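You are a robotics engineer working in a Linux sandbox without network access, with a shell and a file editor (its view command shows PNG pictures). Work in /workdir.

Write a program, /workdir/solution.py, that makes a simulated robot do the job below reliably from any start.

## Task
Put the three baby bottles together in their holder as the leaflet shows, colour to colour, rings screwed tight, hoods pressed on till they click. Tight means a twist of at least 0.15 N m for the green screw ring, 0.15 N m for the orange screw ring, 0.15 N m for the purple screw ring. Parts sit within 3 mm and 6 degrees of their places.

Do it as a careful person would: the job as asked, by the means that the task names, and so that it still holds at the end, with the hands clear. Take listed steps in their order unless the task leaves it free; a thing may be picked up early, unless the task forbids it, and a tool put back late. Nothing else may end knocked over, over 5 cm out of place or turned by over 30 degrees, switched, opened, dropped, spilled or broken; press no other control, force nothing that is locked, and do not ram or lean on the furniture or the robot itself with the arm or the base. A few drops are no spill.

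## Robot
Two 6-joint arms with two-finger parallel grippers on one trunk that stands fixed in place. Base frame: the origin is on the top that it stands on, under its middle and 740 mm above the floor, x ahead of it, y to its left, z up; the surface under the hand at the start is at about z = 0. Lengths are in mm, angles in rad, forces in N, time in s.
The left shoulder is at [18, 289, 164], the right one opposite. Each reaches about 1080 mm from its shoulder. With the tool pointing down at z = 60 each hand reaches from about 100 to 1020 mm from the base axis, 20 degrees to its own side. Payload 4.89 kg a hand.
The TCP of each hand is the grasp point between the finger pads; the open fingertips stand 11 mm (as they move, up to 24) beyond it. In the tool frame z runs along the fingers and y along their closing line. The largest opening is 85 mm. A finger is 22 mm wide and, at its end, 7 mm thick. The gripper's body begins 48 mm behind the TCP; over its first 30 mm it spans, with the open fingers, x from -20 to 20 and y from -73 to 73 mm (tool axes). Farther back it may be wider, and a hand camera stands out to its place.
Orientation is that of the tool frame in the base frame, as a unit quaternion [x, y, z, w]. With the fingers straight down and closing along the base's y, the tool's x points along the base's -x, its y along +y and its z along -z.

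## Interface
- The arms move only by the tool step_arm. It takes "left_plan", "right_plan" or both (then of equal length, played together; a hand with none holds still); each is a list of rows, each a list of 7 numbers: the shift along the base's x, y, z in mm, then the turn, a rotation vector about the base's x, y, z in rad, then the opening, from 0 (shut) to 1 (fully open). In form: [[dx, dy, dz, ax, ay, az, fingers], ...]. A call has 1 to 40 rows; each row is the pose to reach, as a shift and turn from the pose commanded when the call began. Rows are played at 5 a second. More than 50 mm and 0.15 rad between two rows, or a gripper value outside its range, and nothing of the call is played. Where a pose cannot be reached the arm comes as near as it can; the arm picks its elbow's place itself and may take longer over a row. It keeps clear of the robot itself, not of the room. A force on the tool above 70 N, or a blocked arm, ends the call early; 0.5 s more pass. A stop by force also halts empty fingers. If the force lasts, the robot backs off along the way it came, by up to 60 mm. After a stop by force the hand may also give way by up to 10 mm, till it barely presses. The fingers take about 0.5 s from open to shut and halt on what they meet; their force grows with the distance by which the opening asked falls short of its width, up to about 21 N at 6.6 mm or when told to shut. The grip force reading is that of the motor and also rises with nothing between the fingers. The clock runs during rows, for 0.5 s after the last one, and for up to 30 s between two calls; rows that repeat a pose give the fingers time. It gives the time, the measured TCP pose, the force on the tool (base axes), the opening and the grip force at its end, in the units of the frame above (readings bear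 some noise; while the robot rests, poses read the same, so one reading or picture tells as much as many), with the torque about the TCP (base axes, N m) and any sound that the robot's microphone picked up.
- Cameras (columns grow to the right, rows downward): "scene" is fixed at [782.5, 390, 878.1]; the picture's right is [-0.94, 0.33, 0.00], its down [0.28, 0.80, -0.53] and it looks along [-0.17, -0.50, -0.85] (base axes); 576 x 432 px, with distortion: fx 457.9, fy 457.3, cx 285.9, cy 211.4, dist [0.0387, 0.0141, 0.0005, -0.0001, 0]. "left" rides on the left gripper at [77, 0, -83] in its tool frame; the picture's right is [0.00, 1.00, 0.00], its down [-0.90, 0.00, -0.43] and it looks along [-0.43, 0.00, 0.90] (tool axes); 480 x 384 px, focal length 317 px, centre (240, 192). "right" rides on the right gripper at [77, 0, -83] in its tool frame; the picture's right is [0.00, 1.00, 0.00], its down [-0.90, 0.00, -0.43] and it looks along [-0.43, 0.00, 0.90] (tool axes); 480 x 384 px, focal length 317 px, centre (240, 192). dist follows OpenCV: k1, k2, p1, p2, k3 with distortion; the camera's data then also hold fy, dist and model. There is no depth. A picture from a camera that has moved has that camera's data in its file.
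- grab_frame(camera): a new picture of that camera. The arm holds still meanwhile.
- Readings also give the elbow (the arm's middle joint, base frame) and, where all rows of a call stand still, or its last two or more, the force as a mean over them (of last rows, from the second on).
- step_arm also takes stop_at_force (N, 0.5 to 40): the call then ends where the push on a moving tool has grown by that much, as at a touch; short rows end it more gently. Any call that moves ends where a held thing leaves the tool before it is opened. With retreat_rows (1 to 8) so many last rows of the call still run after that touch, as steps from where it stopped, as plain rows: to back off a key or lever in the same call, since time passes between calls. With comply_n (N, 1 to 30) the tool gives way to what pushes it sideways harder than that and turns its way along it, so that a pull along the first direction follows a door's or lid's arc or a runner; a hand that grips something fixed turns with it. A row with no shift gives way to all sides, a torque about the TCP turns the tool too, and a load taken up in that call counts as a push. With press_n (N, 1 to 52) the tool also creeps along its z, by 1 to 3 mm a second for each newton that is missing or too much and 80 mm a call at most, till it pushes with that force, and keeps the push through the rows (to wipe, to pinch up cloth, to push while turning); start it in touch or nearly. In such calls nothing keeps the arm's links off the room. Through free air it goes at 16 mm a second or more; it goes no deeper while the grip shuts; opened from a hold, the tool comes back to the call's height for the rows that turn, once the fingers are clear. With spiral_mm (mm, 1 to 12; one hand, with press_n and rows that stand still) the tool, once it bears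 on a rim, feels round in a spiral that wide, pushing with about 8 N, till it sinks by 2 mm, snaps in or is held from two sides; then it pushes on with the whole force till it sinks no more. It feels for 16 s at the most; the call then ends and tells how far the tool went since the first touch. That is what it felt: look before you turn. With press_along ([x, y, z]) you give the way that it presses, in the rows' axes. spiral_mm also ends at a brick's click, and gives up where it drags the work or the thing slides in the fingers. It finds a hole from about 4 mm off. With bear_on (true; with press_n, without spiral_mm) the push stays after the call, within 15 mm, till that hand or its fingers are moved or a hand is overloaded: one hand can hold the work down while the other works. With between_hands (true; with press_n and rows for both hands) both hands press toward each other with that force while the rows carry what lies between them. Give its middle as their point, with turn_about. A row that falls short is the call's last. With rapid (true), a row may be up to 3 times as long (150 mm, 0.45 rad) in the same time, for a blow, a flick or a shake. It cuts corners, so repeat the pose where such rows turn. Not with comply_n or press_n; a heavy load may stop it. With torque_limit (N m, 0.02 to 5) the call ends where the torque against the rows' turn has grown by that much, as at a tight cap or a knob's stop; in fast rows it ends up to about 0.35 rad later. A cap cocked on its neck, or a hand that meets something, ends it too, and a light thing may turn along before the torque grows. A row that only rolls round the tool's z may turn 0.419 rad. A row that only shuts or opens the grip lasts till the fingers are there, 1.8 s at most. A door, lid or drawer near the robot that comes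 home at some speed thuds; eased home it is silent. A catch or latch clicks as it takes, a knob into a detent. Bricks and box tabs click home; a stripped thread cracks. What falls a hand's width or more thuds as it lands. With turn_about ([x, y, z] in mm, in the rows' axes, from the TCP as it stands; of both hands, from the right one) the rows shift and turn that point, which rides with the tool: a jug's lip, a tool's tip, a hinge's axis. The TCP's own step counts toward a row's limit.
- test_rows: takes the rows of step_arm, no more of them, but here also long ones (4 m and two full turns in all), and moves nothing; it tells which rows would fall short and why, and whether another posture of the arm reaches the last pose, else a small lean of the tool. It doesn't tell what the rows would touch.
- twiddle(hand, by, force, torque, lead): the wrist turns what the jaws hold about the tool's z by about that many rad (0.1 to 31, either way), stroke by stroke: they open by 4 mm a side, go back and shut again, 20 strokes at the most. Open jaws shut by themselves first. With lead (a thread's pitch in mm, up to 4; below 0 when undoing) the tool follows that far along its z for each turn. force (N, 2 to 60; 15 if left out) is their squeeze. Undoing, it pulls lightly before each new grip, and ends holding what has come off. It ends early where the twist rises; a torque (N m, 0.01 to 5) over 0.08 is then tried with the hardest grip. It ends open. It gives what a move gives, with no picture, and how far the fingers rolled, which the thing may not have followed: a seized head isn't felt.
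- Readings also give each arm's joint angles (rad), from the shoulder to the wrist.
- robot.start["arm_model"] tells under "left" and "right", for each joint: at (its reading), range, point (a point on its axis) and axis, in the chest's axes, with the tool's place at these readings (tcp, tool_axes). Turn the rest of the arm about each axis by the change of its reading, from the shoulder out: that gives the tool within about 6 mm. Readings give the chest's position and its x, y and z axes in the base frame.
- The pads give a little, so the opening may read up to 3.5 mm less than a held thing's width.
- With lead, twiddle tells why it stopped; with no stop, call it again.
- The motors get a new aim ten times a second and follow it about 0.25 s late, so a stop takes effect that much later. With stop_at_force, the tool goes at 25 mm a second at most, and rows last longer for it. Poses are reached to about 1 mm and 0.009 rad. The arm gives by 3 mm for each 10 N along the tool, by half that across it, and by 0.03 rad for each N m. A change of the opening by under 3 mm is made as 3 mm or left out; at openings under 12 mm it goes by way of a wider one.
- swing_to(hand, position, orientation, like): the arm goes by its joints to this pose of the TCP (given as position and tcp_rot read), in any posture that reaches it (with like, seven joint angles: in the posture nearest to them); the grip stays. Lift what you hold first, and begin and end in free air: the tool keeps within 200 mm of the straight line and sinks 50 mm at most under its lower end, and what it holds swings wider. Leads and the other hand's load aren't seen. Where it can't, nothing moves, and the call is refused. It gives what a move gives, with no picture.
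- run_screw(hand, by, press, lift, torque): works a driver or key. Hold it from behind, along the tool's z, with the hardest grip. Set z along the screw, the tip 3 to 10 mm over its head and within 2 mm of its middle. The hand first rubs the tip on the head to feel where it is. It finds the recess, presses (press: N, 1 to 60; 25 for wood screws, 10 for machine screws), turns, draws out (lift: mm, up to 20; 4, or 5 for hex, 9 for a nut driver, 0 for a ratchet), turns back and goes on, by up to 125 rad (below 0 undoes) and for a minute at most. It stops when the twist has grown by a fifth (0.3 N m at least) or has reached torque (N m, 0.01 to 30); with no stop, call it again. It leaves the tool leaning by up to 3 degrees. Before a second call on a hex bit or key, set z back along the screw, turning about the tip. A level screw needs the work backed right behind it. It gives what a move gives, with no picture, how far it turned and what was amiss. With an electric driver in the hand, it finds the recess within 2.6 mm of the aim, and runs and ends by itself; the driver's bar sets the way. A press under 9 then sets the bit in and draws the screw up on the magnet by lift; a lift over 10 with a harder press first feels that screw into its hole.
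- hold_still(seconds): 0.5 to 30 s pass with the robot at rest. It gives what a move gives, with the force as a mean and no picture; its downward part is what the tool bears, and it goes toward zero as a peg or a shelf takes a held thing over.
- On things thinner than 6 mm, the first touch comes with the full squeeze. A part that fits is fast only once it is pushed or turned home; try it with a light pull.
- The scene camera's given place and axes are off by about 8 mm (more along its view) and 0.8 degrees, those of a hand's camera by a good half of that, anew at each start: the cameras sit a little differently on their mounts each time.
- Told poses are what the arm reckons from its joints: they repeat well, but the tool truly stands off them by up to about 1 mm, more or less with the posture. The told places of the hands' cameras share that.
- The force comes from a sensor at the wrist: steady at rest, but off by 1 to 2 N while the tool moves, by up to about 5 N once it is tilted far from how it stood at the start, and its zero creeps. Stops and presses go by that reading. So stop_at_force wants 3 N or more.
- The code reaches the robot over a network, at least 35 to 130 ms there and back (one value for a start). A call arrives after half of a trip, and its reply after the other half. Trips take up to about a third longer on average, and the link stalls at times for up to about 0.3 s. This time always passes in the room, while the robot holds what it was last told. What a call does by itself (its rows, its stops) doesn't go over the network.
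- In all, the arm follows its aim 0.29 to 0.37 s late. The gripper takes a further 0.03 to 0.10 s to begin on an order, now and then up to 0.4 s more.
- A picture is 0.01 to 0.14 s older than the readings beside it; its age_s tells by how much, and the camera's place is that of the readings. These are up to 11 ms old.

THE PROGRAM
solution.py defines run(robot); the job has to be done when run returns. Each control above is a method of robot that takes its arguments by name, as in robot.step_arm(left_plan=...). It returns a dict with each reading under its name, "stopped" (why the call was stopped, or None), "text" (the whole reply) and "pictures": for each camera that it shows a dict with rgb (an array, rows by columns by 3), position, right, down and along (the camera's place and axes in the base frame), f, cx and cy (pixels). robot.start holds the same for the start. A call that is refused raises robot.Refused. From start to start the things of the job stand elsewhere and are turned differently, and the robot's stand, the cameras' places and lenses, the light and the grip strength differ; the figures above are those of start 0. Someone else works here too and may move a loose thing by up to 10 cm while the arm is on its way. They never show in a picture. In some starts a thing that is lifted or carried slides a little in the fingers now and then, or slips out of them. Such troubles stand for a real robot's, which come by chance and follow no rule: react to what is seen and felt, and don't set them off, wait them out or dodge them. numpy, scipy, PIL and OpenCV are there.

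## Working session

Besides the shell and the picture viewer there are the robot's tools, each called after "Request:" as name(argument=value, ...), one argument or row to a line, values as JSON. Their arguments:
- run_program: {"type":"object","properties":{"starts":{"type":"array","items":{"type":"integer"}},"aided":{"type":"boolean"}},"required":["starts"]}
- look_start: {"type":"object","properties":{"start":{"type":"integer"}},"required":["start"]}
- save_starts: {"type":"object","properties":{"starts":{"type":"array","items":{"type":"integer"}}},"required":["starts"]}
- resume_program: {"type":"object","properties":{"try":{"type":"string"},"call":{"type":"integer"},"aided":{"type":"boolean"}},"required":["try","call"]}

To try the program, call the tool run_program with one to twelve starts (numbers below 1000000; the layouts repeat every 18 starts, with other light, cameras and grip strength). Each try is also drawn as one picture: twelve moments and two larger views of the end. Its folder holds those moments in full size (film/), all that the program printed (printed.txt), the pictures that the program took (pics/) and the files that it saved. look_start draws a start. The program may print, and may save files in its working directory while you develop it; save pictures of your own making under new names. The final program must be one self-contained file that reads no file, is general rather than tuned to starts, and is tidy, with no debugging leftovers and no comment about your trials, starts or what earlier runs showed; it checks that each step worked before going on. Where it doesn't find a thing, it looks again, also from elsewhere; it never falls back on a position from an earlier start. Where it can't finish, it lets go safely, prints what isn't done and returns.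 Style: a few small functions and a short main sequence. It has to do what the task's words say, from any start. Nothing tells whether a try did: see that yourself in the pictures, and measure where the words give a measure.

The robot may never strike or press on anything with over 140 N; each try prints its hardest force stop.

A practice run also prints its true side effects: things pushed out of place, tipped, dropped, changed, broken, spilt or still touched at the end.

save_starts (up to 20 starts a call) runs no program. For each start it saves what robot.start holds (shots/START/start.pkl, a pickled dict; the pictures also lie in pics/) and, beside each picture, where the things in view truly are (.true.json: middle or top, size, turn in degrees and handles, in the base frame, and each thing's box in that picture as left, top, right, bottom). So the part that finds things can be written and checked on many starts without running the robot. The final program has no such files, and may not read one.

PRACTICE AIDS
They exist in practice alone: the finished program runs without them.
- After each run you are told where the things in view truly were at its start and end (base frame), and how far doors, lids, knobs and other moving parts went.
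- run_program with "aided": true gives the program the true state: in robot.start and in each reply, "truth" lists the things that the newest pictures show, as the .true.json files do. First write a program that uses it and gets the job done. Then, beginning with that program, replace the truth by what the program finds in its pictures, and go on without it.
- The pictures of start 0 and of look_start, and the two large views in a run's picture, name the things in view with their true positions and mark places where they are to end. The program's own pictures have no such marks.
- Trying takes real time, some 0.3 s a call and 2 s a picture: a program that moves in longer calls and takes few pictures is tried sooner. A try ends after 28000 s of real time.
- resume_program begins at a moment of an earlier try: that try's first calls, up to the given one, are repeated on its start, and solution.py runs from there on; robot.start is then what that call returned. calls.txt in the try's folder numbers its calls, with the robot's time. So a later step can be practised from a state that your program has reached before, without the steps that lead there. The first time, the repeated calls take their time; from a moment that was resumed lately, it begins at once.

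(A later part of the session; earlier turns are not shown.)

```bash
cd /workdir; ls; ls dev dev/src; wc -l dev/src/*; cat dev/build.sh; cat dev/src/a_geometry.py dev/src/b_arm.py
```

```text
dev
pics
runs
shots
solution.py
start0
tmp
dev:
__pycache__
build.sh
data.py
kin.py
lib.py
sol.py
src
u.py
vis0.py

dev/src:
a_geometry.py
b_arm.py
c_vision.py
d_find.py
e_plan.py
f_hand.py
g_job.py
  199 dev/src/a_geometry.py
   83 dev/src/b_arm.py
  124 dev/src/c_vision.py
  144 dev/src/d_find.py
  103 dev/src/e_plan.py
   63 dev/src/f_hand.py
  338 dev/src/g_job.py
 1054 total
#!/bin/bash
cat /workdir/dev/src/[a-z]_*.py > /workdir/dev/sol.py
"""Puts three baby bottles together in their holder.

Every part is a solid of revolution. Its outline serves both to find it in the
pictures of the hand cameras and to plan moves that keep clear of it.
Lengths are in mm, angles in rad, forces in N, twists in N m.
"""
import collections
import functools
import itertools

import cv2
import numpy as np
from scipy.spatial.transform import Rotation

X, Y, Z = np.eye(3)
COLOURS = ("green", "orange", "purple")


class Trouble(Exception):
    """A step did not go as planned."""


# ---------------------------------------------------------------- geometry

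def unit(v):
    return v / np.linalg.norm(v, axis=-1, keepdims=True)


def turn(rotation_vector):
    return Rotation.from_rotvec(rotation_vector).as_matrix()


def turn_between(start, end):
    return Rotation.from_matrix(end @ start.T).as_rotvec()


def tool_axes(yaw, lean=0.0):
    """Fingers down and tipped by `lean` toward `yaw`, the way that the camera looks."""
    return turn(np.multiply.outer(yaw, Z)) @ turn(-lean * Y) @ np.diag([-1.0, 1.0, -1.0])


def axes_along(axis):
    """A frame with z along `axis` and y level."""
    return turn(np.arctan2(axis[1], axis[0]) * Z) @ turn(np.arccos(np.clip(axis[2], -1, 1)) * Y)


def level_grid(reach, step):
    line = np.arange(-reach, reach + step / 2, step)
    return np.array([(x, y, 0.0) for x in line for y in line])


class Shape:
    """An outline in the x-z plane, swept round z or, with half_width, along y."""
    CELL, BORDER = 0.5, 100.0

    def __init__(self, outline, creases=(), half_width=None):
        self.outline, self.creases, self.half_width = np.array(outline, float), creases, half_width
        self.radius, self.height = np.abs(self.outline).max(0)
        self.size = np.linalg.norm([self.radius, half_width or 0, self.height / 2])
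        sections = [self.outline] if half_width else [self.outline, self.outline * [-1, 1]]
        self.corner = self.outline.min(0) - self.BORDER
        cells = ((self.outline.max(0) + self.BORDER - self.corner) / self.CELL).astype(int)
        solid = np.zeros(cells[::-1], np.uint8)
        for section in sections:
            cv2.fillPoly(solid, [np.int32((section - self.corner) / self.CELL * 8)], 1, shift=3)
        outside, inside = (cv2.distanceTransform(m, cv2.DIST_L2, 0) for m in (1 - solid, solid))
        self.field = (outside - np.maximum(inside - 1, 0)) * self.CELL
        self.skin = self.surface(9.0)

    def distance(self, points):
        x, y, z = np.moveaxis(points, -1, 0)
        across = x if self.half_width else np.hypot(x, y)
        row, column = (np.clip((value - low) / self.CELL + 0.5, 0, n - 1).astype(int) for value, low, n
                       in zip((z, across), self.corner[::-1], self.field.shape))
        flat = self.field[row, column]
        if not self.half_width:
            return flat
        beyond = np.abs(y) - self.half_width
        return np.where(beyond > 0, np.hypot(beyond, np.maximum(flat, 0)), flat)

    def surface(self, step):
        """Points on the swept outline."""
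        if self.half_width:
            return np.array([(x, y, z) for x, z in self.outline for y in (-self.half_width, self.half_width)])
        rings = []
        for a, b in zip(self.outline, self.outline[1:]):
            for r, z in np.linspace(a, b, int(np.linalg.norm(b - a) / step) + 1, endpoint=False):
                angle = np.linspace(0, 2 * np.pi, int(2 * np.pi * r / step) + 1, endpoint=False)
                rings.append(np.column_stack([r * np.cos(angle), r * np.sin(angle), z + 0 * angle]))
        return np.vstack(rings)

    def contour(self, eye, step):
        """Points of the rims and creases that face `eye`, and the ways that lead off the solid."""
        run = np.diff(self.outline, axis=0)
        normal = unit(run[:, ::-1] * [1, -1])
        far, bearing = np.hypot(*eye[:2]), np.arctan2(eye[1], eye[0])
        rows = []
        for i, (r, z) in enumerate(self.outline[:-1]):
            angle = np.linspace(0, 2 * np.pi, int(2 * np.pi * r / step) + 1, endpoint=False)
            if i:
                before, after = (n[0] * (far * np.cos(angle - bearing) - r) + n[1] * (eye[2] - z) > 0
                                 for n in normal[i - 1:i + 1])
                shown = before | after if i in self.creases else before != after
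                rows += [(a, r, z, *(normal[i - 1] + normal[i]), 0, 1, 0) for a in angle[shown]]
            touch = r * normal[i, 0] - normal[i, 1] * (eye[2] - z)
            if abs(touch) < abs(normal[i, 0]) * far:
                count = int(np.linalg.norm(run[i]) / step) + 1
                aside = np.arccos(touch / normal[i, 0] / far)
                rows += [(bearing + side * aside, *(self.outline[i] + run[i] * (k + 0.5) / count),
                          *normal[i], run[i, 0], 0, run[i, 1]) for k in range(count) for side in (1, -1)]
        angle, r, z, out_r, out_z, *tangent = np.array(rows).T
        spin = Rotation.from_rotvec(np.outer(angle, Z))
        points = spin.apply(np.column_stack([r, 0 * r, z]))
        outward = spin.apply(np.column_stack([out_r, 0 * r, out_z]))
        return points, off_edge(points, spin.apply(np.column_stack(tangent)), outward, eye)


class Board(Shape):
    """A leaning sheet on a stand; the first side of its outline is the sheet."""

    def contour(self, eye, step):
        foot, top = (np.array([x, 0, z]) for x, z in self.outline[:2])
        half = self.half_width * Y
        corners = np.array([foot - half, foot + half, top + half, top - half])
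        sides = np.roll(corners, -1, 0) - corners
        along = np.arange(0.05, 0.96, step / 100)[:, None, None]
        points = (corners + along * sides).reshape(-1, 3)
        return points, off_edge(points, np.tile(sides, (len(along), 1)), points - corners.mean(0), eye)


def off_edge(points, tangents, outward, eye):
    """Directions across an edge and across the line of sight, on the side of `outward`."""
    across = unit(np.cross(tangents, eye - points))
    return across * np.where((across * outward).sum(1, keepdims=True) < 0, -1, 1)


SHAPES = {
    "bottle": Shape([(0, 0), (24.9, 0), (27, 3), (27, 70), (27, 81), (27, 82.5), (18.9, 95), (18.75, 110),
                     (15.75, 110), (15.75, 94), (0, 94)], creases=(3, 7, 8)),
    "vent": Shape([(0, 0), (3.4, 0), (4.6, 2), (5, 47), (15.2, 62), (15.2, 69.5), (18.4, 69.7), (18.4, 74),
                   (15, 74), (14, 71.5), (0, 71.5)], creases=(7,)),
    "teat": Shape([(0, 0), (13, 0), (13.4, 2.2), (18.4, 2.3), (18.4, 5), (13.9, 5), (14, 15.6), (11.4, 23),
                   (5.4, 29), (5, 41), (4, 43.7), (0, 44)], creases=(4,)),
    "ring": Shape([(20.3, 18.6), (20.3, 0), (24.5, 0), (24.5, 16), (21.2, 16), (21.2, 22), (14.2, 22),
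                   (14.2, 18.6), (20.3, 18.6)], creases=(3, 5, 6)),
    "hood": Shape([(0, 44), (14, 44), (20, 35), (21.5, 0), (24.6, 0), (24.7, 16), (23.6, 26), (22.1, 35.3),
                   (19.8, 41.3), (15.1, 46), (0, 46)], creases=(9,)),
    "socket": Shape([(27.55, 0), (31.9, 0), (31.9, 26), (27.55, 26), (27.55, 0)], creases=(1, 2, 3)),
    "plate": Shape([(-125, 0), (125, 0), (125, 12), (-125, 12)], half_width=56),
    "leaflet": Board([(75, 0), (-75, 259), (-78, 257), (68, 3), (-113, 3), (-113, 0)], half_width=211),
    "unseen": Shape([(-350, 0), (350, 0), (350, 115), (-350, 115)], half_width=250),
    "ribs": Shape([(72, 0), (-42, 197), (-112, 0)], half_width=128),
}


class Thing:
    """A shape at a place: `origin` is the middle of its foot and the columns of `axes` are its x, y, z."""

    def __init__(self, kind, colour, origin=0 * Z, axes=np.eye(3)):
        self.kind, self.colour, self.shape = kind, colour, SHAPES[kind]
        self.origin, self.axes = np.array(origin, float), axes

    def at(self, origin, axes=None):
        return Thing(self.kind, self.colour, origin, self.axes if axes is None else axes)

    @property
    def middle(self):
        return self.world(self.shape.height / 2 * Z)

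    @property
    def paint(self):
        return {"bottle": "white", "leaflet": "white", "vent": "blue", "teat": "amber"}.get(self.kind, self.colour)

    @property
    def tilt(self):
        return np.arccos(np.clip(unit(self.axes[:, 2])[2], -1, 1))

    def world(self, points):
        return points @ self.axes.T + self.origin

    def local(self, points):
        return (points - self.origin) @ np.linalg.inv(self.axes).T

    def distance(self, points):
        return self.shape.distance(self.local(points))


def displaced(things, pivot, shift, warp=np.eye(3)):
    """The things turned as one body about `pivot`, then shifted."""
    return [t.at(pivot + shift + warp @ (t.origin - pivot), warp @ t.axes) for t in things]


def clearance(points, things, limit=90.0):
    """Each point's distance from the nearest of the things, up to `limit`."""
    nearest = np.full(points.shape[:-1], limit)
    for thing in things:
        near = ((points - thing.middle) ** 2).sum(-1) < (thing.shape.size + limit) ** 2
        nearest[near] = np.minimum(nearest[near], thing.distance(points[near]))
    return nearest


# ---------------------------------------------------------------- arm and gripper

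SIDE = {"left": 1, "right": -1}
JOINT_LOW = np.array([-2.9, -1.5, 0.25, -1.1, 0.35, -3.0])
JOINT_HIGH = np.array([2.9, 1.9, 2.82, 4.7, 2.8, 3.0])
UPPER_ARM, FOREARM, WRIST_OFFSET, WRIST, TOOL = 425.0, 392.0, 134.0, 100.0, 242.0


def base_of(hand):
    return np.array([60.0, 420.0 * SIDE[hand], 164.0])


def heading(angle):
    return np.stack([np.cos(angle), np.sin(angle), 0 * angle], -1)


def forward(hand, joints):
    """TCP, tool axes and links (start, end, radius) for joint angles, also for many at once."""
    side = SIDE[hand]
    q = np.moveaxis(joints, -1, 0)[..., None]
    ahead = heading(-side * q[0, ..., 0])
    inward = -side * np.cross(Z, ahead)
    shoulder = base_of(hand) + 0 * ahead
    elbow = shoulder + UPPER_ARM * (np.sin(q[1]) * ahead + np.cos(q[1]) * Z)
    wrist = elbow + FOREARM * (np.sin(q[1] + q[2]) * ahead + np.cos(q[1] + q[2]) * Z)
    pitch = q[1] + q[2] - q[3]
    link = np.cos(pitch) * ahead - np.sin(pitch) * Z
    knuckle = wrist + WRIST_OFFSET * inward
    flange = knuckle + WRIST * link
    z = np.cos(q[4]) * inward - side * np.sin(q[4]) * np.cross(inward, link)
    x = -np.cos(q[5]) * link + side * np.sin(q[5]) * np.cross(z, link)
    links = [(shoulder, shoulder + 158 * inward, 60), (shoulder + 138 * inward, elbow + 138 * inward, 52),
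             (elbow + 150 * inward, elbow, 60), (elbow, wrist, 44), (wrist - 20 * inward, knuckle, 44),
             (knuckle - 30 * link, flange, 44), (flange - 30 * z, flange + 125 * z, 42)]
    return flange + TOOL * z, np.stack([x, np.cross(z, x), z], -1), links


def inverse(hand, tcp, axes):
    """Joint angles for tool poses, with the elbow up; nan where a pose is out of reach."""
    side, x, z = SIDE[hand], axes[..., 0], axes[..., 2]
    flange = tcp - TOOL * z - base_of(hand)
    with np.errstate(invalid="ignore"):
        swing = np.arctan2(flange[..., 1], flange[..., 0]) + side * np.arcsin(
            WRIST_OFFSET / np.hypot(flange[..., 0], flange[..., 1]))
        ahead = heading(swing)
        left = np.cross(Z, ahead)
        link = unit(np.cross(z, left))
        wrist = flange - WRIST * link
        out, up = (wrist * ahead).sum(-1), wrist[..., 2]
        elbow = np.arccos((out ** 2 + up ** 2 - UPPER_ARM ** 2 - FOREARM ** 2) / (2 * UPPER_ARM * FOREARM))
        lift = np.arctan2(out, up) - np.arctan2(FOREARM * np.sin(elbow), UPPER_ARM + FOREARM * np.cos(elbow))
        pitch = (lift + elbow + np.arctan2(link[..., 2], (link * ahead).sum(-1)) + 1.3) % (2 * np.pi) - 1.3
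        roll = side * np.arctan2((x * np.cross(z, link)).sum(-1), -(x * link).sum(-1))
        return np.stack([-side * swing, lift, elbow, pitch, np.arccos(-side * (z * left).sum(-1)), roll], -1)


def within_limits(joints):
    return np.all((joints > JOINT_LOW) & (joints < JOINT_HIGH), -1)


def fingertip(gap):
    """How far the fingertips stand beyond the TCP."""
    return np.sqrt(57.15 ** 2 - (gap / 2 - 5.7) ** 2) - 32.95


def gripper_boxes(gap):
    """The gripper and its camera as boxes (low corner, high corner) in the tool frame."""
    tip, half = fingertip(gap), gap / 2
    finger = np.array([[(-11, half, tip - 6), (11, half + 7.5, tip)],
                       [(-11, half, tip - 38), (11, half + 13, tip - 6)],
                       [(-15, half, tip - 58), (15, half + 33, tip - 36)],
                       [(-19, 0, -110), (19, 73, -47)]])
    body = [[(-56, -30, -130), (38, 30, -76)], [(38, -25, -120), (102, 25, -72)]]
    return np.concatenate([finger, np.sort(finger * [1, -1, 1], axis=1), body])


def box_points(low, high):
    """Points on the faces of a box, the denser the smaller it is."""
    step = 6 + np.median(high - low) / 6
    grid = np.array(list(itertools.product(*(np.linspace(a, b, int((b - a) / step) + 2) for a, b in zip(low, high)))))
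    return grid[((grid == low) | (grid == high)).any(1)]
```

```bash
cd /workdir; cat dev/src/c_vision.py dev/src/d_find.py
```

```text
# ---------------------------------------------------------------- pictures

# Each paint is a stretch in log(red / green), log(blue / green), taken from the table's colour, and a width.
PAINTS = {"green": ((-0.42, -0.08), (-0.8, -0.45), 0.09), "orange": ((0.22, -0.25), (0.5, -0.7), 0.07),
          "purple": ((0.05, 0.6), (0.3, 1.0), 0.1), "blue": ((-0.36, 0.44), (-0.55, 0.58), 0.06),
          "white": ((-0.12, 0.2), (-0.2, 0.32), 0.05), "amber": ((0.0, -0.1), (0.06, -0.22), 0.03),
          "wood": ((-0.02, 0.04), (0.04, -0.02), 0.03)}


def sample(image, pixels):
    flat = pixels.reshape(-1, 2).astype(np.float32)
    rows = np.pad(flat, ((0, -len(flat) % 512 + 512), (0, 0))).reshape(-1, 512, 2)
    values = cv2.remap(image, rows, None, cv2.INTER_LINEAR).reshape(-1, *image.shape[2:])
    return values[:len(flat)].reshape(pixels.shape[:-1] + image.shape[2:])


def blur(image, sigma):
    return cv2.GaussianBlur(image, (0, 0), sigma)


def chroma(rgb):
    logs = np.log(blur(rgb.astype(np.float32), 0.7) + 8)
    return logs[..., ::2] - logs[..., 1:2]


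def table_chroma(pictures):
    """The commonest wood-like colour on the top just ahead of the robot."""
    points, values = level_grid(200, 5) + 280 * X, []
    for picture in pictures:
        seen = (points - picture["position"]) @ np.column_stack([picture[k] for k in ("right", "down", "along")])
        pixels = picture["f"] * seen[:, :2] / np.maximum(seen[:, 2:], 1) + [picture["cx"], picture["cy"]]
        values.append(sample(chroma(picture["rgb"]), pixels))
    values, wood = np.concatenate(values), np.array([0.21, -0.34])
    for width in (0.15, 0.1, 0.07, 0.05, 0.04):
        wood = np.median(values[np.linalg.norm(values - wood, axis=1) < width], 0)
    return wood


def paint_maps(rgb, wood):
    """For each paint, how likely each pixel is to show it."""
    values, odds = chroma(rgb) - wood, {}
    for name, (start, end, width) in PAINTS.items():
        run, offset = np.subtract(end, start), values - start
        offset -= np.clip(offset @ run / (run @ run), 0, 1)[..., None] * run
        odds[name] = (1 + (offset ** 2).sum(-1) / width ** 2) ** -3
    total = sum(odds.values())
    return {name: (value / total).astype(np.float32) for name, value in odds.items()}


def grain_map(lab):
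    """The direction of the edge at each pixel as a doubled angle, weighted by its strength."""
    dx, dy = (cv2.Sobel(lab, cv2.CV_32F, *order, scale=1 / 8) for order in ((1, 0), (0, 1)))
    xx, xy, yy = (blur((a * b).sum(-1), 0.8) for a, b in ((dx, dx), (dx, dy), (dy, dy)))
    return np.dstack([xx - yy, 2 * xy]) / (xx + yy + 2.0)[..., None]


class View:
    """A picture of a hand's camera. `mount` corrects the camera's told place and is shared by its views."""

    def __init__(self, picture, tcp, axes, gap, mount, wood):
        self.mount, self.focal = mount, picture["f"]
        self.centre = np.array([picture["cx"], picture["cy"]]) - 0.5
        self.told_eye = np.array(picture["position"])
        self.told_axes = np.column_stack([picture[k] for k in ("right", "down", "along")])
        self.lab = blur(cv2.cvtColor(picture["rgb"].astype(np.float32) / 255, cv2.COLOR_RGB2Lab), 0.7)
        self.paint, self.grain = paint_maps(picture["rgb"], wood), grain_map(self.lab)
        self.free = self.beside_fingers(tcp, axes, gap)

    @property
    def eye(self):
        return self.told_eye + self.told_axes @ self.mount[:3]

    def project(self, points):
        seen = (points - self.eye) @ (self.told_axes @ turn(self.mount[3:] / 200))
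        return self.centre + self.focal * seen[..., :2] / np.maximum(seen[..., 2:], 1.0)

    def beside_fingers(self, tcp, axes, gap):
        """1 where neither a finger nor the picture's edge is near."""
        fingers = np.zeros(self.lab.shape[:2], np.uint8)
        for low, high in gripper_boxes(gap)[:8]:
            corners = np.array(list(itertools.product(*zip(low, high)))) @ axes.T + tcp
            cv2.fillConvexPoly(fingers, cv2.convexHull(np.int32(self.project(corners))), 1)
        dark = (self.lab[..., 0] < 50) & (np.hypot(self.lab[..., 1], self.lab[..., 2]) < 12)
        fingers |= cv2.dilate(fingers, np.ones((41, 41))) & cv2.morphologyEx(
            np.uint8(dark), cv2.MORPH_OPEN, np.ones((5, 5)))
        return np.pad(1 - cv2.dilate(fingers, np.ones((7, 7)))[3:-3, 3:-3], 3).astype(np.float32)

    def contour(self, thing, others=()):
        """The thing's unhidden contour: points in its frame, ways off it, and which lie on its silhouette."""
        step = max(np.linalg.norm(self.eye - thing.middle) / self.focal * 2.5, 1.5)
        points, across = thing.shape.contour(thing.local(self.eye), step)
        sight = unit(thing.local(self.eye) - points)[:, None] * np.arange(1, 2 * thing.shape.size, 1.5)[:, None]
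        shown = thing.shape.distance(points[:, None] + sight).min(1) > -0.4
        beside = (points + 1.5 * across)[:, None]
        outer = thing.shape.distance(np.concatenate([beside + sight, beside - sight], 1)).min(1) > 0
        shown &= self.reaches(thing.world(points), others)
        return points[shown], across[shown], outer[shown]

    def reaches(self, points, things):
        """Whether the lines of sight to the points miss all the things."""
        sight, free = unit(self.eye - points), np.ones(len(points), bool)
        for thing in things:
            along = ((thing.middle - points) * sight).sum(1, keepdims=True)
            near = np.linalg.norm(points + along * sight - thing.middle, axis=1) < thing.shape.size
            steps = np.maximum(along[near] + np.linspace(-1, 1, 60) * thing.shape.size, 2.0)
            free[near] &= thing.distance(points[near, None] + steps[..., None] * sight[near, None]).min(1) > 0
        return free

    def pixels(self, thing, points, across):
        """Contour points in the picture, with their outward normals there."""
        pixels = self.project(thing.world(points))
        along = unit(np.cross(across, points - thing.local(self.eye)))
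        normals = unit(self.project(thing.world(points + 0.1 * along)) - pixels)[:, ::-1] * [1, -1]
        outward = self.project(thing.world(points + 0.1 * across)) - pixels
        return pixels, normals * np.sign((normals * outward).sum(1, keepdims=True))

    def unexplained(self, things):
        """1 where the picture shows neither fingers nor any of the things."""
        free = self.free.copy()
        for thing in things:
            cv2.fillConvexPoly(free, cv2.convexHull(np.int32(self.project(thing.world(thing.shape.skin)))), 0)
        return free


# ---------------------------------------------------------------- finding things

REST_TILTS = {"bottle": (0, 90, 180), "vent": (79, 180), "teat": (0, 110), "ring": (0, 90, 180),
              "hood": (0, 90, 180)}
ON_TABLE = (20, 20, 0.01, 0.01, 0.01, 20)


def support(views, body, others, shifts=np.zeros((1, 3)), margin=2.0):
    """How well edges and colours bear out the body's things at each shift: 0 not at all, 1 wholly."""
    total, count = np.zeros(len(shifts)), np.full(len(shifts), 15.0)
    for view, thing in itertools.product(views, body):
        if not sample(view.free, view.project(thing.world(thing.shape.skin))).any():
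            continue
        points, across, outer = view.contour(thing, [t for t in (*others, *body) if t is not thing])
        normals = view.pixels(thing, points, across)[1]
        pixels = view.project(thing.world(points) + shifts[:, None])
        doubled = np.column_stack([normals[:, 0] ** 2 - normals[:, 1] ** 2, 2 * normals.prod(1)])
        edge = (sample(view.grain, pixels) * doubled).sum(-1)
        inside, outside = (sample(view.paint[thing.paint], pixels + way * margin * normals) for way in (-1, 1))
        seen = sample(view.free, pixels)
        total += (seen * (edge + inside - outer * outside)).sum(1) / 2
        count += seen.sum(1)
    return total / count


def edge_matches(view, thing, others, reach):
    """For each contour point, the picture's edge within `reach` pixels: (points, pixels, normals, weights)."""
    points, across, outer = view.contour(thing, others)
    pixels, normals = view.pixels(thing, points, across)
    offsets = np.arange(-reach - 1, reach + 1.01, 0.5)
    line, normal = pixels[:, None] + normals[:, None] * offsets[:, None], normals[:, None]
    lab = sum(sample(view.lab, line + k * normal[..., ::-1] * [1, -1]) for k in (-1, 0, 1)) / 3
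    slope = np.linalg.norm(lab[:, 2:] - lab[:, :-2], axis=-1)
    before, here, after = slope[:, :-2], slope[:, 1:-1], slope[:, 2:]
    inside, outside = (sample(view.paint[thing.paint], line[:, 2:-2] + way * 1.5 * normal) for way in (-1, 1))
    peak = (here > before) & (here >= after) & (here > 1.2)
    peak &= (outer[:, None] & (inside > outside + 0.25)) | ((reach < 2.5) & (inside > 0.25))
    best = np.arange(len(points)), np.argmax(peak * np.sqrt(here) * np.exp(-(offsets[2:-2] / reach) ** 2), 1)
    offset = offsets[2:-2][best[1]] + ((after - before) / np.maximum(2 * here - before - after, 1e-6))[best] / 4
    weights = peak[best] * np.minimum(here[best] / 4, 1) * (sample(view.free, line).min(1) > 0.5)
    return points, pixels + normals * offset[:, None], normals, weights


def robust_step(residuals, x, scale):
    """One Gauss-Newton step with Cauchy weights; the unknowns are in units of their prior spread."""
    r = residuals(x)
    slopes = np.column_stack([(residuals(x + 0.001 * e) - r) / 0.001 for e in np.eye(len(x))])
    step = 0 * x
    for _ in range(12):
        weighted = slopes.T / (1 + ((r + slopes @ step) / scale) ** 2)
        step = -np.linalg.solve(weighted @ slopes + np.eye(len(x)), weighted @ r + x)
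    return x + step


def refine(views, things, others, spread, frame=np.eye(3), reaches=(5, 3, 2, 1.5, 1.5), mount_spread=0.0):
    """Moves the things as one body till their contours lie on the edges in the views.

    `spread` is how far they may be off: shifts along and turns about the axes of `frame` (mm, degrees), and
    perhaps a squeeze along its y (per cent). With `mount_spread` the views' camera is corrected as well.
    """
    spread = np.pad(spread, (0, 7 - len(spread)))
    pivot, mount = np.mean([t.middle for t in things], 0), views[0].mount
    first_mount = mount.copy()

    def moved(x):
        change = x[:7] * spread
        mount[:] = first_mount + mount_spread * x[7:]
        warp = frame @ turn(np.radians(change[3:6])) @ np.diag([1, 1 + change[6] / 100, 1]) @ frame.T
        return displaced(things, pivot, frame @ change[:3], warp)

    def residuals(x):
        now = moved(x)
        return np.concatenate([weights * ((view.project(now[i].world(points)) - pixels) * normals).sum(1)
                               for view, i, (points, pixels, normals, weights) in matches])

    x = np.zeros(13)
    for reach in reaches:
        body = moved(x)
        matches = [(view, i, edge_matches(view, t, [*others, *body[:i], *body[i + 1:]], reach))
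                   for view in views for i, t in enumerate(body)]
        x = robust_step(residuals, x, reach / 4)
    return moved(x)


def likely_spots(views, thing, known, count):
    """Places where the views agree that the thing's paint shows and no known thing accounts for it."""
    points = level_grid(720, 6) + [350, 0, thing.middle[2]]
    total, seen = 0.0, 2.0
    for view in views:
        free, pixels = view.unexplained(known), view.project(points)
        total, seen = total + sample(view.paint[thing.paint] * free, pixels), seen + sample(free, pixels)
    side = int(np.sqrt(len(points)))
    share = (total / seen).reshape(side, side)
    heat = (blur(share, thing.shape.size / 18) - blur(share, thing.shape.size / 6)).ravel()
    spots = []
    floor = max(heat.max() / 5, 0.02)
    while len(spots) < count and heat.max() > floor:
        spots.append(points[heat.argmax()])
        heat[np.linalg.norm(points - spots[-1], axis=1) < thing.shape.size] = 0
    return spots


def turnings(body, step):
    """The body turned about its first thing's upright, in steps of so many degrees."""
    return [displaced(body, body[0].origin, 0, turn(np.radians(yaw) * Z)) for yaw in range(0, 360, step)]


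def restings(part):
    """The part on the table in each way that it can rest there, as bodies."""
    bodies, (r, z) = [], part.shape.outline.T
    for tilt in REST_TILTS[part.kind]:
        axes = turn(np.radians(tilt) * Y)
        lowest = (z * axes[2, 2] - r * abs(axes[2, 0])).min()
        bodies += turnings([part.at(-lowest * Z, axes)], 15 if tilt % 180 else 360)
    return bodies


def search(views, bodies, known, spot, reach=20, step=4):
    """Of the bodies, shifted to within `reach` of the spot, the one that the views bear out best, and how well."""
    near = sorted((v for v in views if sample(v.free, v.project(spot))), key=lambda v: np.linalg.norm(v.eye - spot))
    shifts, tries, best = level_grid(reach, step), [], (0.0, None)
    for body in bodies if near else []:
        body = displaced(body, spot, (spot - body[0].middle) * [1, 1, 0])
        scores = support(near[:3], body, known, shifts, step / 2)
        tries.append((scores.max(), displaced(body, spot, shifts[scores.argmax()])))
    for _, body in sorted(tries, key=lambda t: -t[0])[:3]:
        body = refine(near[:6], body, known, ON_TABLE, reaches=(step * 1.5, 3, 2))
        if clearance(body[0].world(body[0].shape.skin), known).min() > -8:
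            best = max(best, (support(near[:6], body, known)[0], body), key=lambda t: t[0])
    return best


def search_all(views, bodies, known, count, **grid):
    """Searches the likeliest spots; gives (support, body), the best first."""
    found = [search(views, bodies, known, spot, **grid) for spot in likely_spots(views, bodies[0][0], known, count)]
    return sorted((f for f in found if f[1]), key=lambda f: -f[0])


def band_colour(views, bottle, known):
    band = bottle.world(27.2 * heading(np.arange(0, 6.28, 0.1)) + 75.5 * Z)
    seen = [(view, view.project(band[view.reaches(band, [*known, bottle])])) for view in views]
    return max(COLOURS, key=lambda c: sum(sample(view.paint[c] * view.free, pixels).sum() for view, pixels in seen))
```

```bash
cd /workdir; cat dev/src/e_plan.py dev/src/f_hand.py
```

```text
# ---------------------------------------------------------------- planning

Grip = collections.namedtuple("Grip", "lowest overlap opened closed width")
# lowest: height of the pads' lowest corner on the part; overlap: how far the tips reach past its axis.
GRIPS = {"bottle": Grip(58, 13, 66, 0, 54), "vent": Grip(60.5, 7, 47, 0, 36.5), "teat": Grip(6.5, 5, 42, 22, 24),
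         "ring": Grip(2.5, 7, 58, 0, 48.5), "hood": Grip(6, 7, 58, 43, 46)}
LEANS = np.radians([0, 15, -15, 30, -30, 45, -45, 60, -60, 75, -75])
SPINS = np.radians(np.arange(0, 360, 7.5))
ARM_MARGIN, ROOMY, HOVER = 6.0, 7.0, 125.0
FOLDED = np.array([0.0, -0.6, 1.5, 0.9, np.pi / 2, 0.0])
STANDS = [(np.array([60.0, 420.0 * side, 0.0]), np.array([60.0, 420.0 * side, 164.0]), 75) for side in (1, -1)]
MAST = (np.array([-20.0, 0.0, 0.0]), np.array([-20.0, 0.0, 900.0]), 65)


def grip_poses(part, lean, spins=SPINS):
    """TCPs and tool axes that hold the part at this lean from its axis, for each spin round it."""
    grip = GRIPS[part.kind]
    axes = part.axes @ tool_axes(spins, lean)
    contact = part.world((grip.lowest + 11 * abs(np.sin(lean)) + grip.overlap * abs(np.cos(lean))) * Z)
    return contact - (fingertip(grip.width) - grip.overlap) * axes[..., 2], axes


def capsule_distance(points, start, end, radius):
    offset, run = points - start[..., None, :], (end - start)[..., None, :]
    along = np.clip((offset * run).sum(-1) / (run * run).sum(-1), 0, 1)
    return np.linalg.norm(offset - along[..., None] * run, axis=-1) - radius


class Space:
    """What one arm must keep clear of, with its fingers `gap` apart and perhaps a load in the tool frame."""

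    def __init__(self, hand, things, other_arm, gap, load=None):
        self.hand, self.things, self.capsules = hand, things, [*other_arm, MAST]
        self.tool = np.vstack([box_points(*box) for box in gripper_boxes(gap)]
                              + ([load.world(load.shape.skin)] if load else []))

    def room(self, joints):
        """The least clearance in each posture; -inf outside the joints' limits."""
        room, legal = np.full(len(joints), -np.inf), within_limits(joints)
        if not legal.any():
            return room
        tcp, axes, links = forward(self.hand, joints[legal])
        points, radii = [tcp[:, None] + self.tool @ axes.transpose(0, 2, 1)], [np.zeros(len(self.tool))]
        for start, end, radius in links[::-1]:
            count = int(np.linalg.norm(end[0] - start[0]) / 25) + 2
            points.append(np.linspace(start, end, count, axis=1))
            radii.append(np.full(count, radius + ARM_MARGIN))
        hand_end = sum(len(r) for r in radii[:3])
        points, radii = np.concatenate(points, 1), np.concatenate(radii)
        free = np.minimum(clearance(points, self.things), points[..., 2] + 4)
        within_table = np.minimum(620 - np.abs(points[..., 1]), points[..., 0] + 250)
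        free = np.minimum(free, np.maximum(points[..., 2] - 320, within_table))
        for capsule in self.capsules:
            free = np.minimum(free, capsule_distance(points, *capsule) - 20)
        for capsule in [*STANDS, *links[:2]]:
            free[:, :hand_end] = np.minimum(free[:, :hand_end], capsule_distance(points[:, :hand_end], *capsule) - 10)
        room[legal] = (free - radii).min(1)
        return room

    def room_at(self, tcp, axes, offsets=(0,)):
        """The least clearance of each tool pose when it is shifted by the offsets."""
        return np.min([self.room(inverse(self.hand, tcp + offset, axes)) for offset in offsets], 0)

    def ease(self, tcp, axes, offsets):
        """Rates tool poses: roomy, upright, closing level and near the arm is best; -inf if too tight."""
        room, joints = self.room_at(tcp, axes, offsets), inverse(self.hand, tcp, axes)
        strain = (2 * np.arccos(np.clip(-axes[:, 2, 2], -1, 1)) ** 2 + 8 * np.abs(axes[:, 2, 1])
                  + 0.1 * np.abs(joints[:, 5]) + np.linalg.norm(tcp - base_of(self.hand), axis=1) / 400)
        return np.where(room > -3, np.minimum(room, ROOMY) - strain, -np.inf)

    def route(self, start, goal):
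        """Postures from start to goal: direct if that is free, else over lifted or folded postures."""
        def lifted(joints, height):
            tcp, axes, _ = forward(self.hand, joints)
            return list(inverse(self.hand, np.linspace(tcp, tcp + max(height - tcp[2], 0) * Z, 6), np.tile(axes, (6, 1, 1))))

        def folded(joints):
            return np.array([joints[0], *FOLDED[1:5], joints[5]])

        wanted = min(15.0, self.room(np.array([start, goal])).min() - 1)
        best = -3.0, None
        for fold, height in itertools.product((False, True), (0, 200, 260, 320, 380, 450)):
            up, down = lifted(start, height), lifted(goal, height)[::-1]
            corners = np.array(up + [folded(up[-1]), folded(down[0])] * fold + down)
            if within_limits(corners[1:]).all():
                path = joint_steps(self.hand, corners)
                best = max(best, (self.room(path).min(), path), key=lambda option: option[0])
            if best[1] is not None and best[0] >= wanted:
                break
        if best[1] is None:
            raise Trouble(f"no free way for the {self.hand} arm")
        return best[1]


def joint_steps(hand, corners):
    """Postures along the corners, so close together that each is one row of a move."""
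    fine = np.vstack([np.linspace(a, b, int(np.abs(b - a).max() / 0.005) + 2) for a, b in zip(corners, corners[1:])])
    tcp, axes, _ = forward(hand, fine)
    turns = Rotation.from_matrix(axes[1:] @ axes[:-1].transpose(0, 2, 1)).magnitude()
    rows = np.cumsum(np.maximum(np.linalg.norm(np.diff(tcp, axis=0), axis=1) / 38, turns / 0.12))
    return fine[1:][np.searchsorted(rows, np.linspace(0, rows[-1], int(rows[-1]) + 2)[1:])]


# ---------------------------------------------------------------- one arm

class Hand:
    """One arm with its gripper and camera. Moves start from the measured pose, so errors do not add up."""

    def __init__(self, robot, name, readings):
        self.robot, self.name, self.readings = robot, name, readings
        self.opening, self.load = 85.0, None
        self.mount, self.wood = np.zeros(6), None
        self.parked = np.array([self.joints[0], *FOLDED[1:]])

    def read(self, quantity):
        return np.array(self.readings[f"{self.name}_{quantity}"], float)

    tcp = property(lambda self: self.read("position"))
    axes = property(lambda self: Rotation.from_quat(self.read("tcp_rot")).as_matrix())
    gap = property(lambda self: float(self.read("finger_gap")))
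    joints = property(lambda self: inverse(self.name, self.tcp, self.axes))

    @property
    def held(self):
        """The load, in the base frame."""
        return displaced([self.load], 0 * Z, self.tcp, self.axes)[0]

    def step(self, shifts, turns, **options):
        """One call of step_arm; tells whether it ran to its end."""
        rows = [[*map(float, shift), *map(float, rotation), self.opening / 85] for shift, rotation in zip(shifts, turns)]
        reply = self.robot.step_arm(**{f"{self.name}_plan": rows}, **options)
        self.readings.update(reply)
        return not reply["stopped"]

    def follow(self, path):
        """Goes through the postures of a planned route."""
        for part in np.array_split(path, len(path) // 20 + 1):
            tcp, axes, _ = forward(self.name, part)
            if not self.step(tcp - self.tcp, turn_between(self.axes, axes)):
                raise Trouble(self.readings["stopped"])
        if np.linalg.norm(self.tcp - tcp[-1]) > 40:
            raise Trouble(f"the {self.name} arm fell short")

    def slide(self, tcp, axes=None, stride=30.0, **options):
        """Goes in a straight line; tells whether it got there without a stop."""
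        shift, rotation = tcp - self.tcp, turn_between(self.axes, self.axes if axes is None else axes)
        count = min(int(max(np.linalg.norm(shift) / stride, np.linalg.norm(rotation) / 0.12)) + 1, 40)
        shares = np.arange(1, count + 1)[:, None] / count
        return self.step(shares * shift, shares * rotation, **options)

    def grip(self, opening):
        self.opening = opening
        self.step([0 * Z], [0 * Z])

    def roll(self, angle, stride, **options):
        """Turns about the upright where the hand stands."""
        count = int(abs(angle) / stride) + 1
        return self.step(np.zeros((count, 3)), np.outer(np.arange(1, count + 1) / count * angle, Z), **options)

    def picture(self):
        return self.robot.grab_frame(camera=self.name)["pictures"][self.name], self.tcp, self.axes, self.gap

    def look(self):
        return View(*self.picture(), self.mount, self.wood)
```

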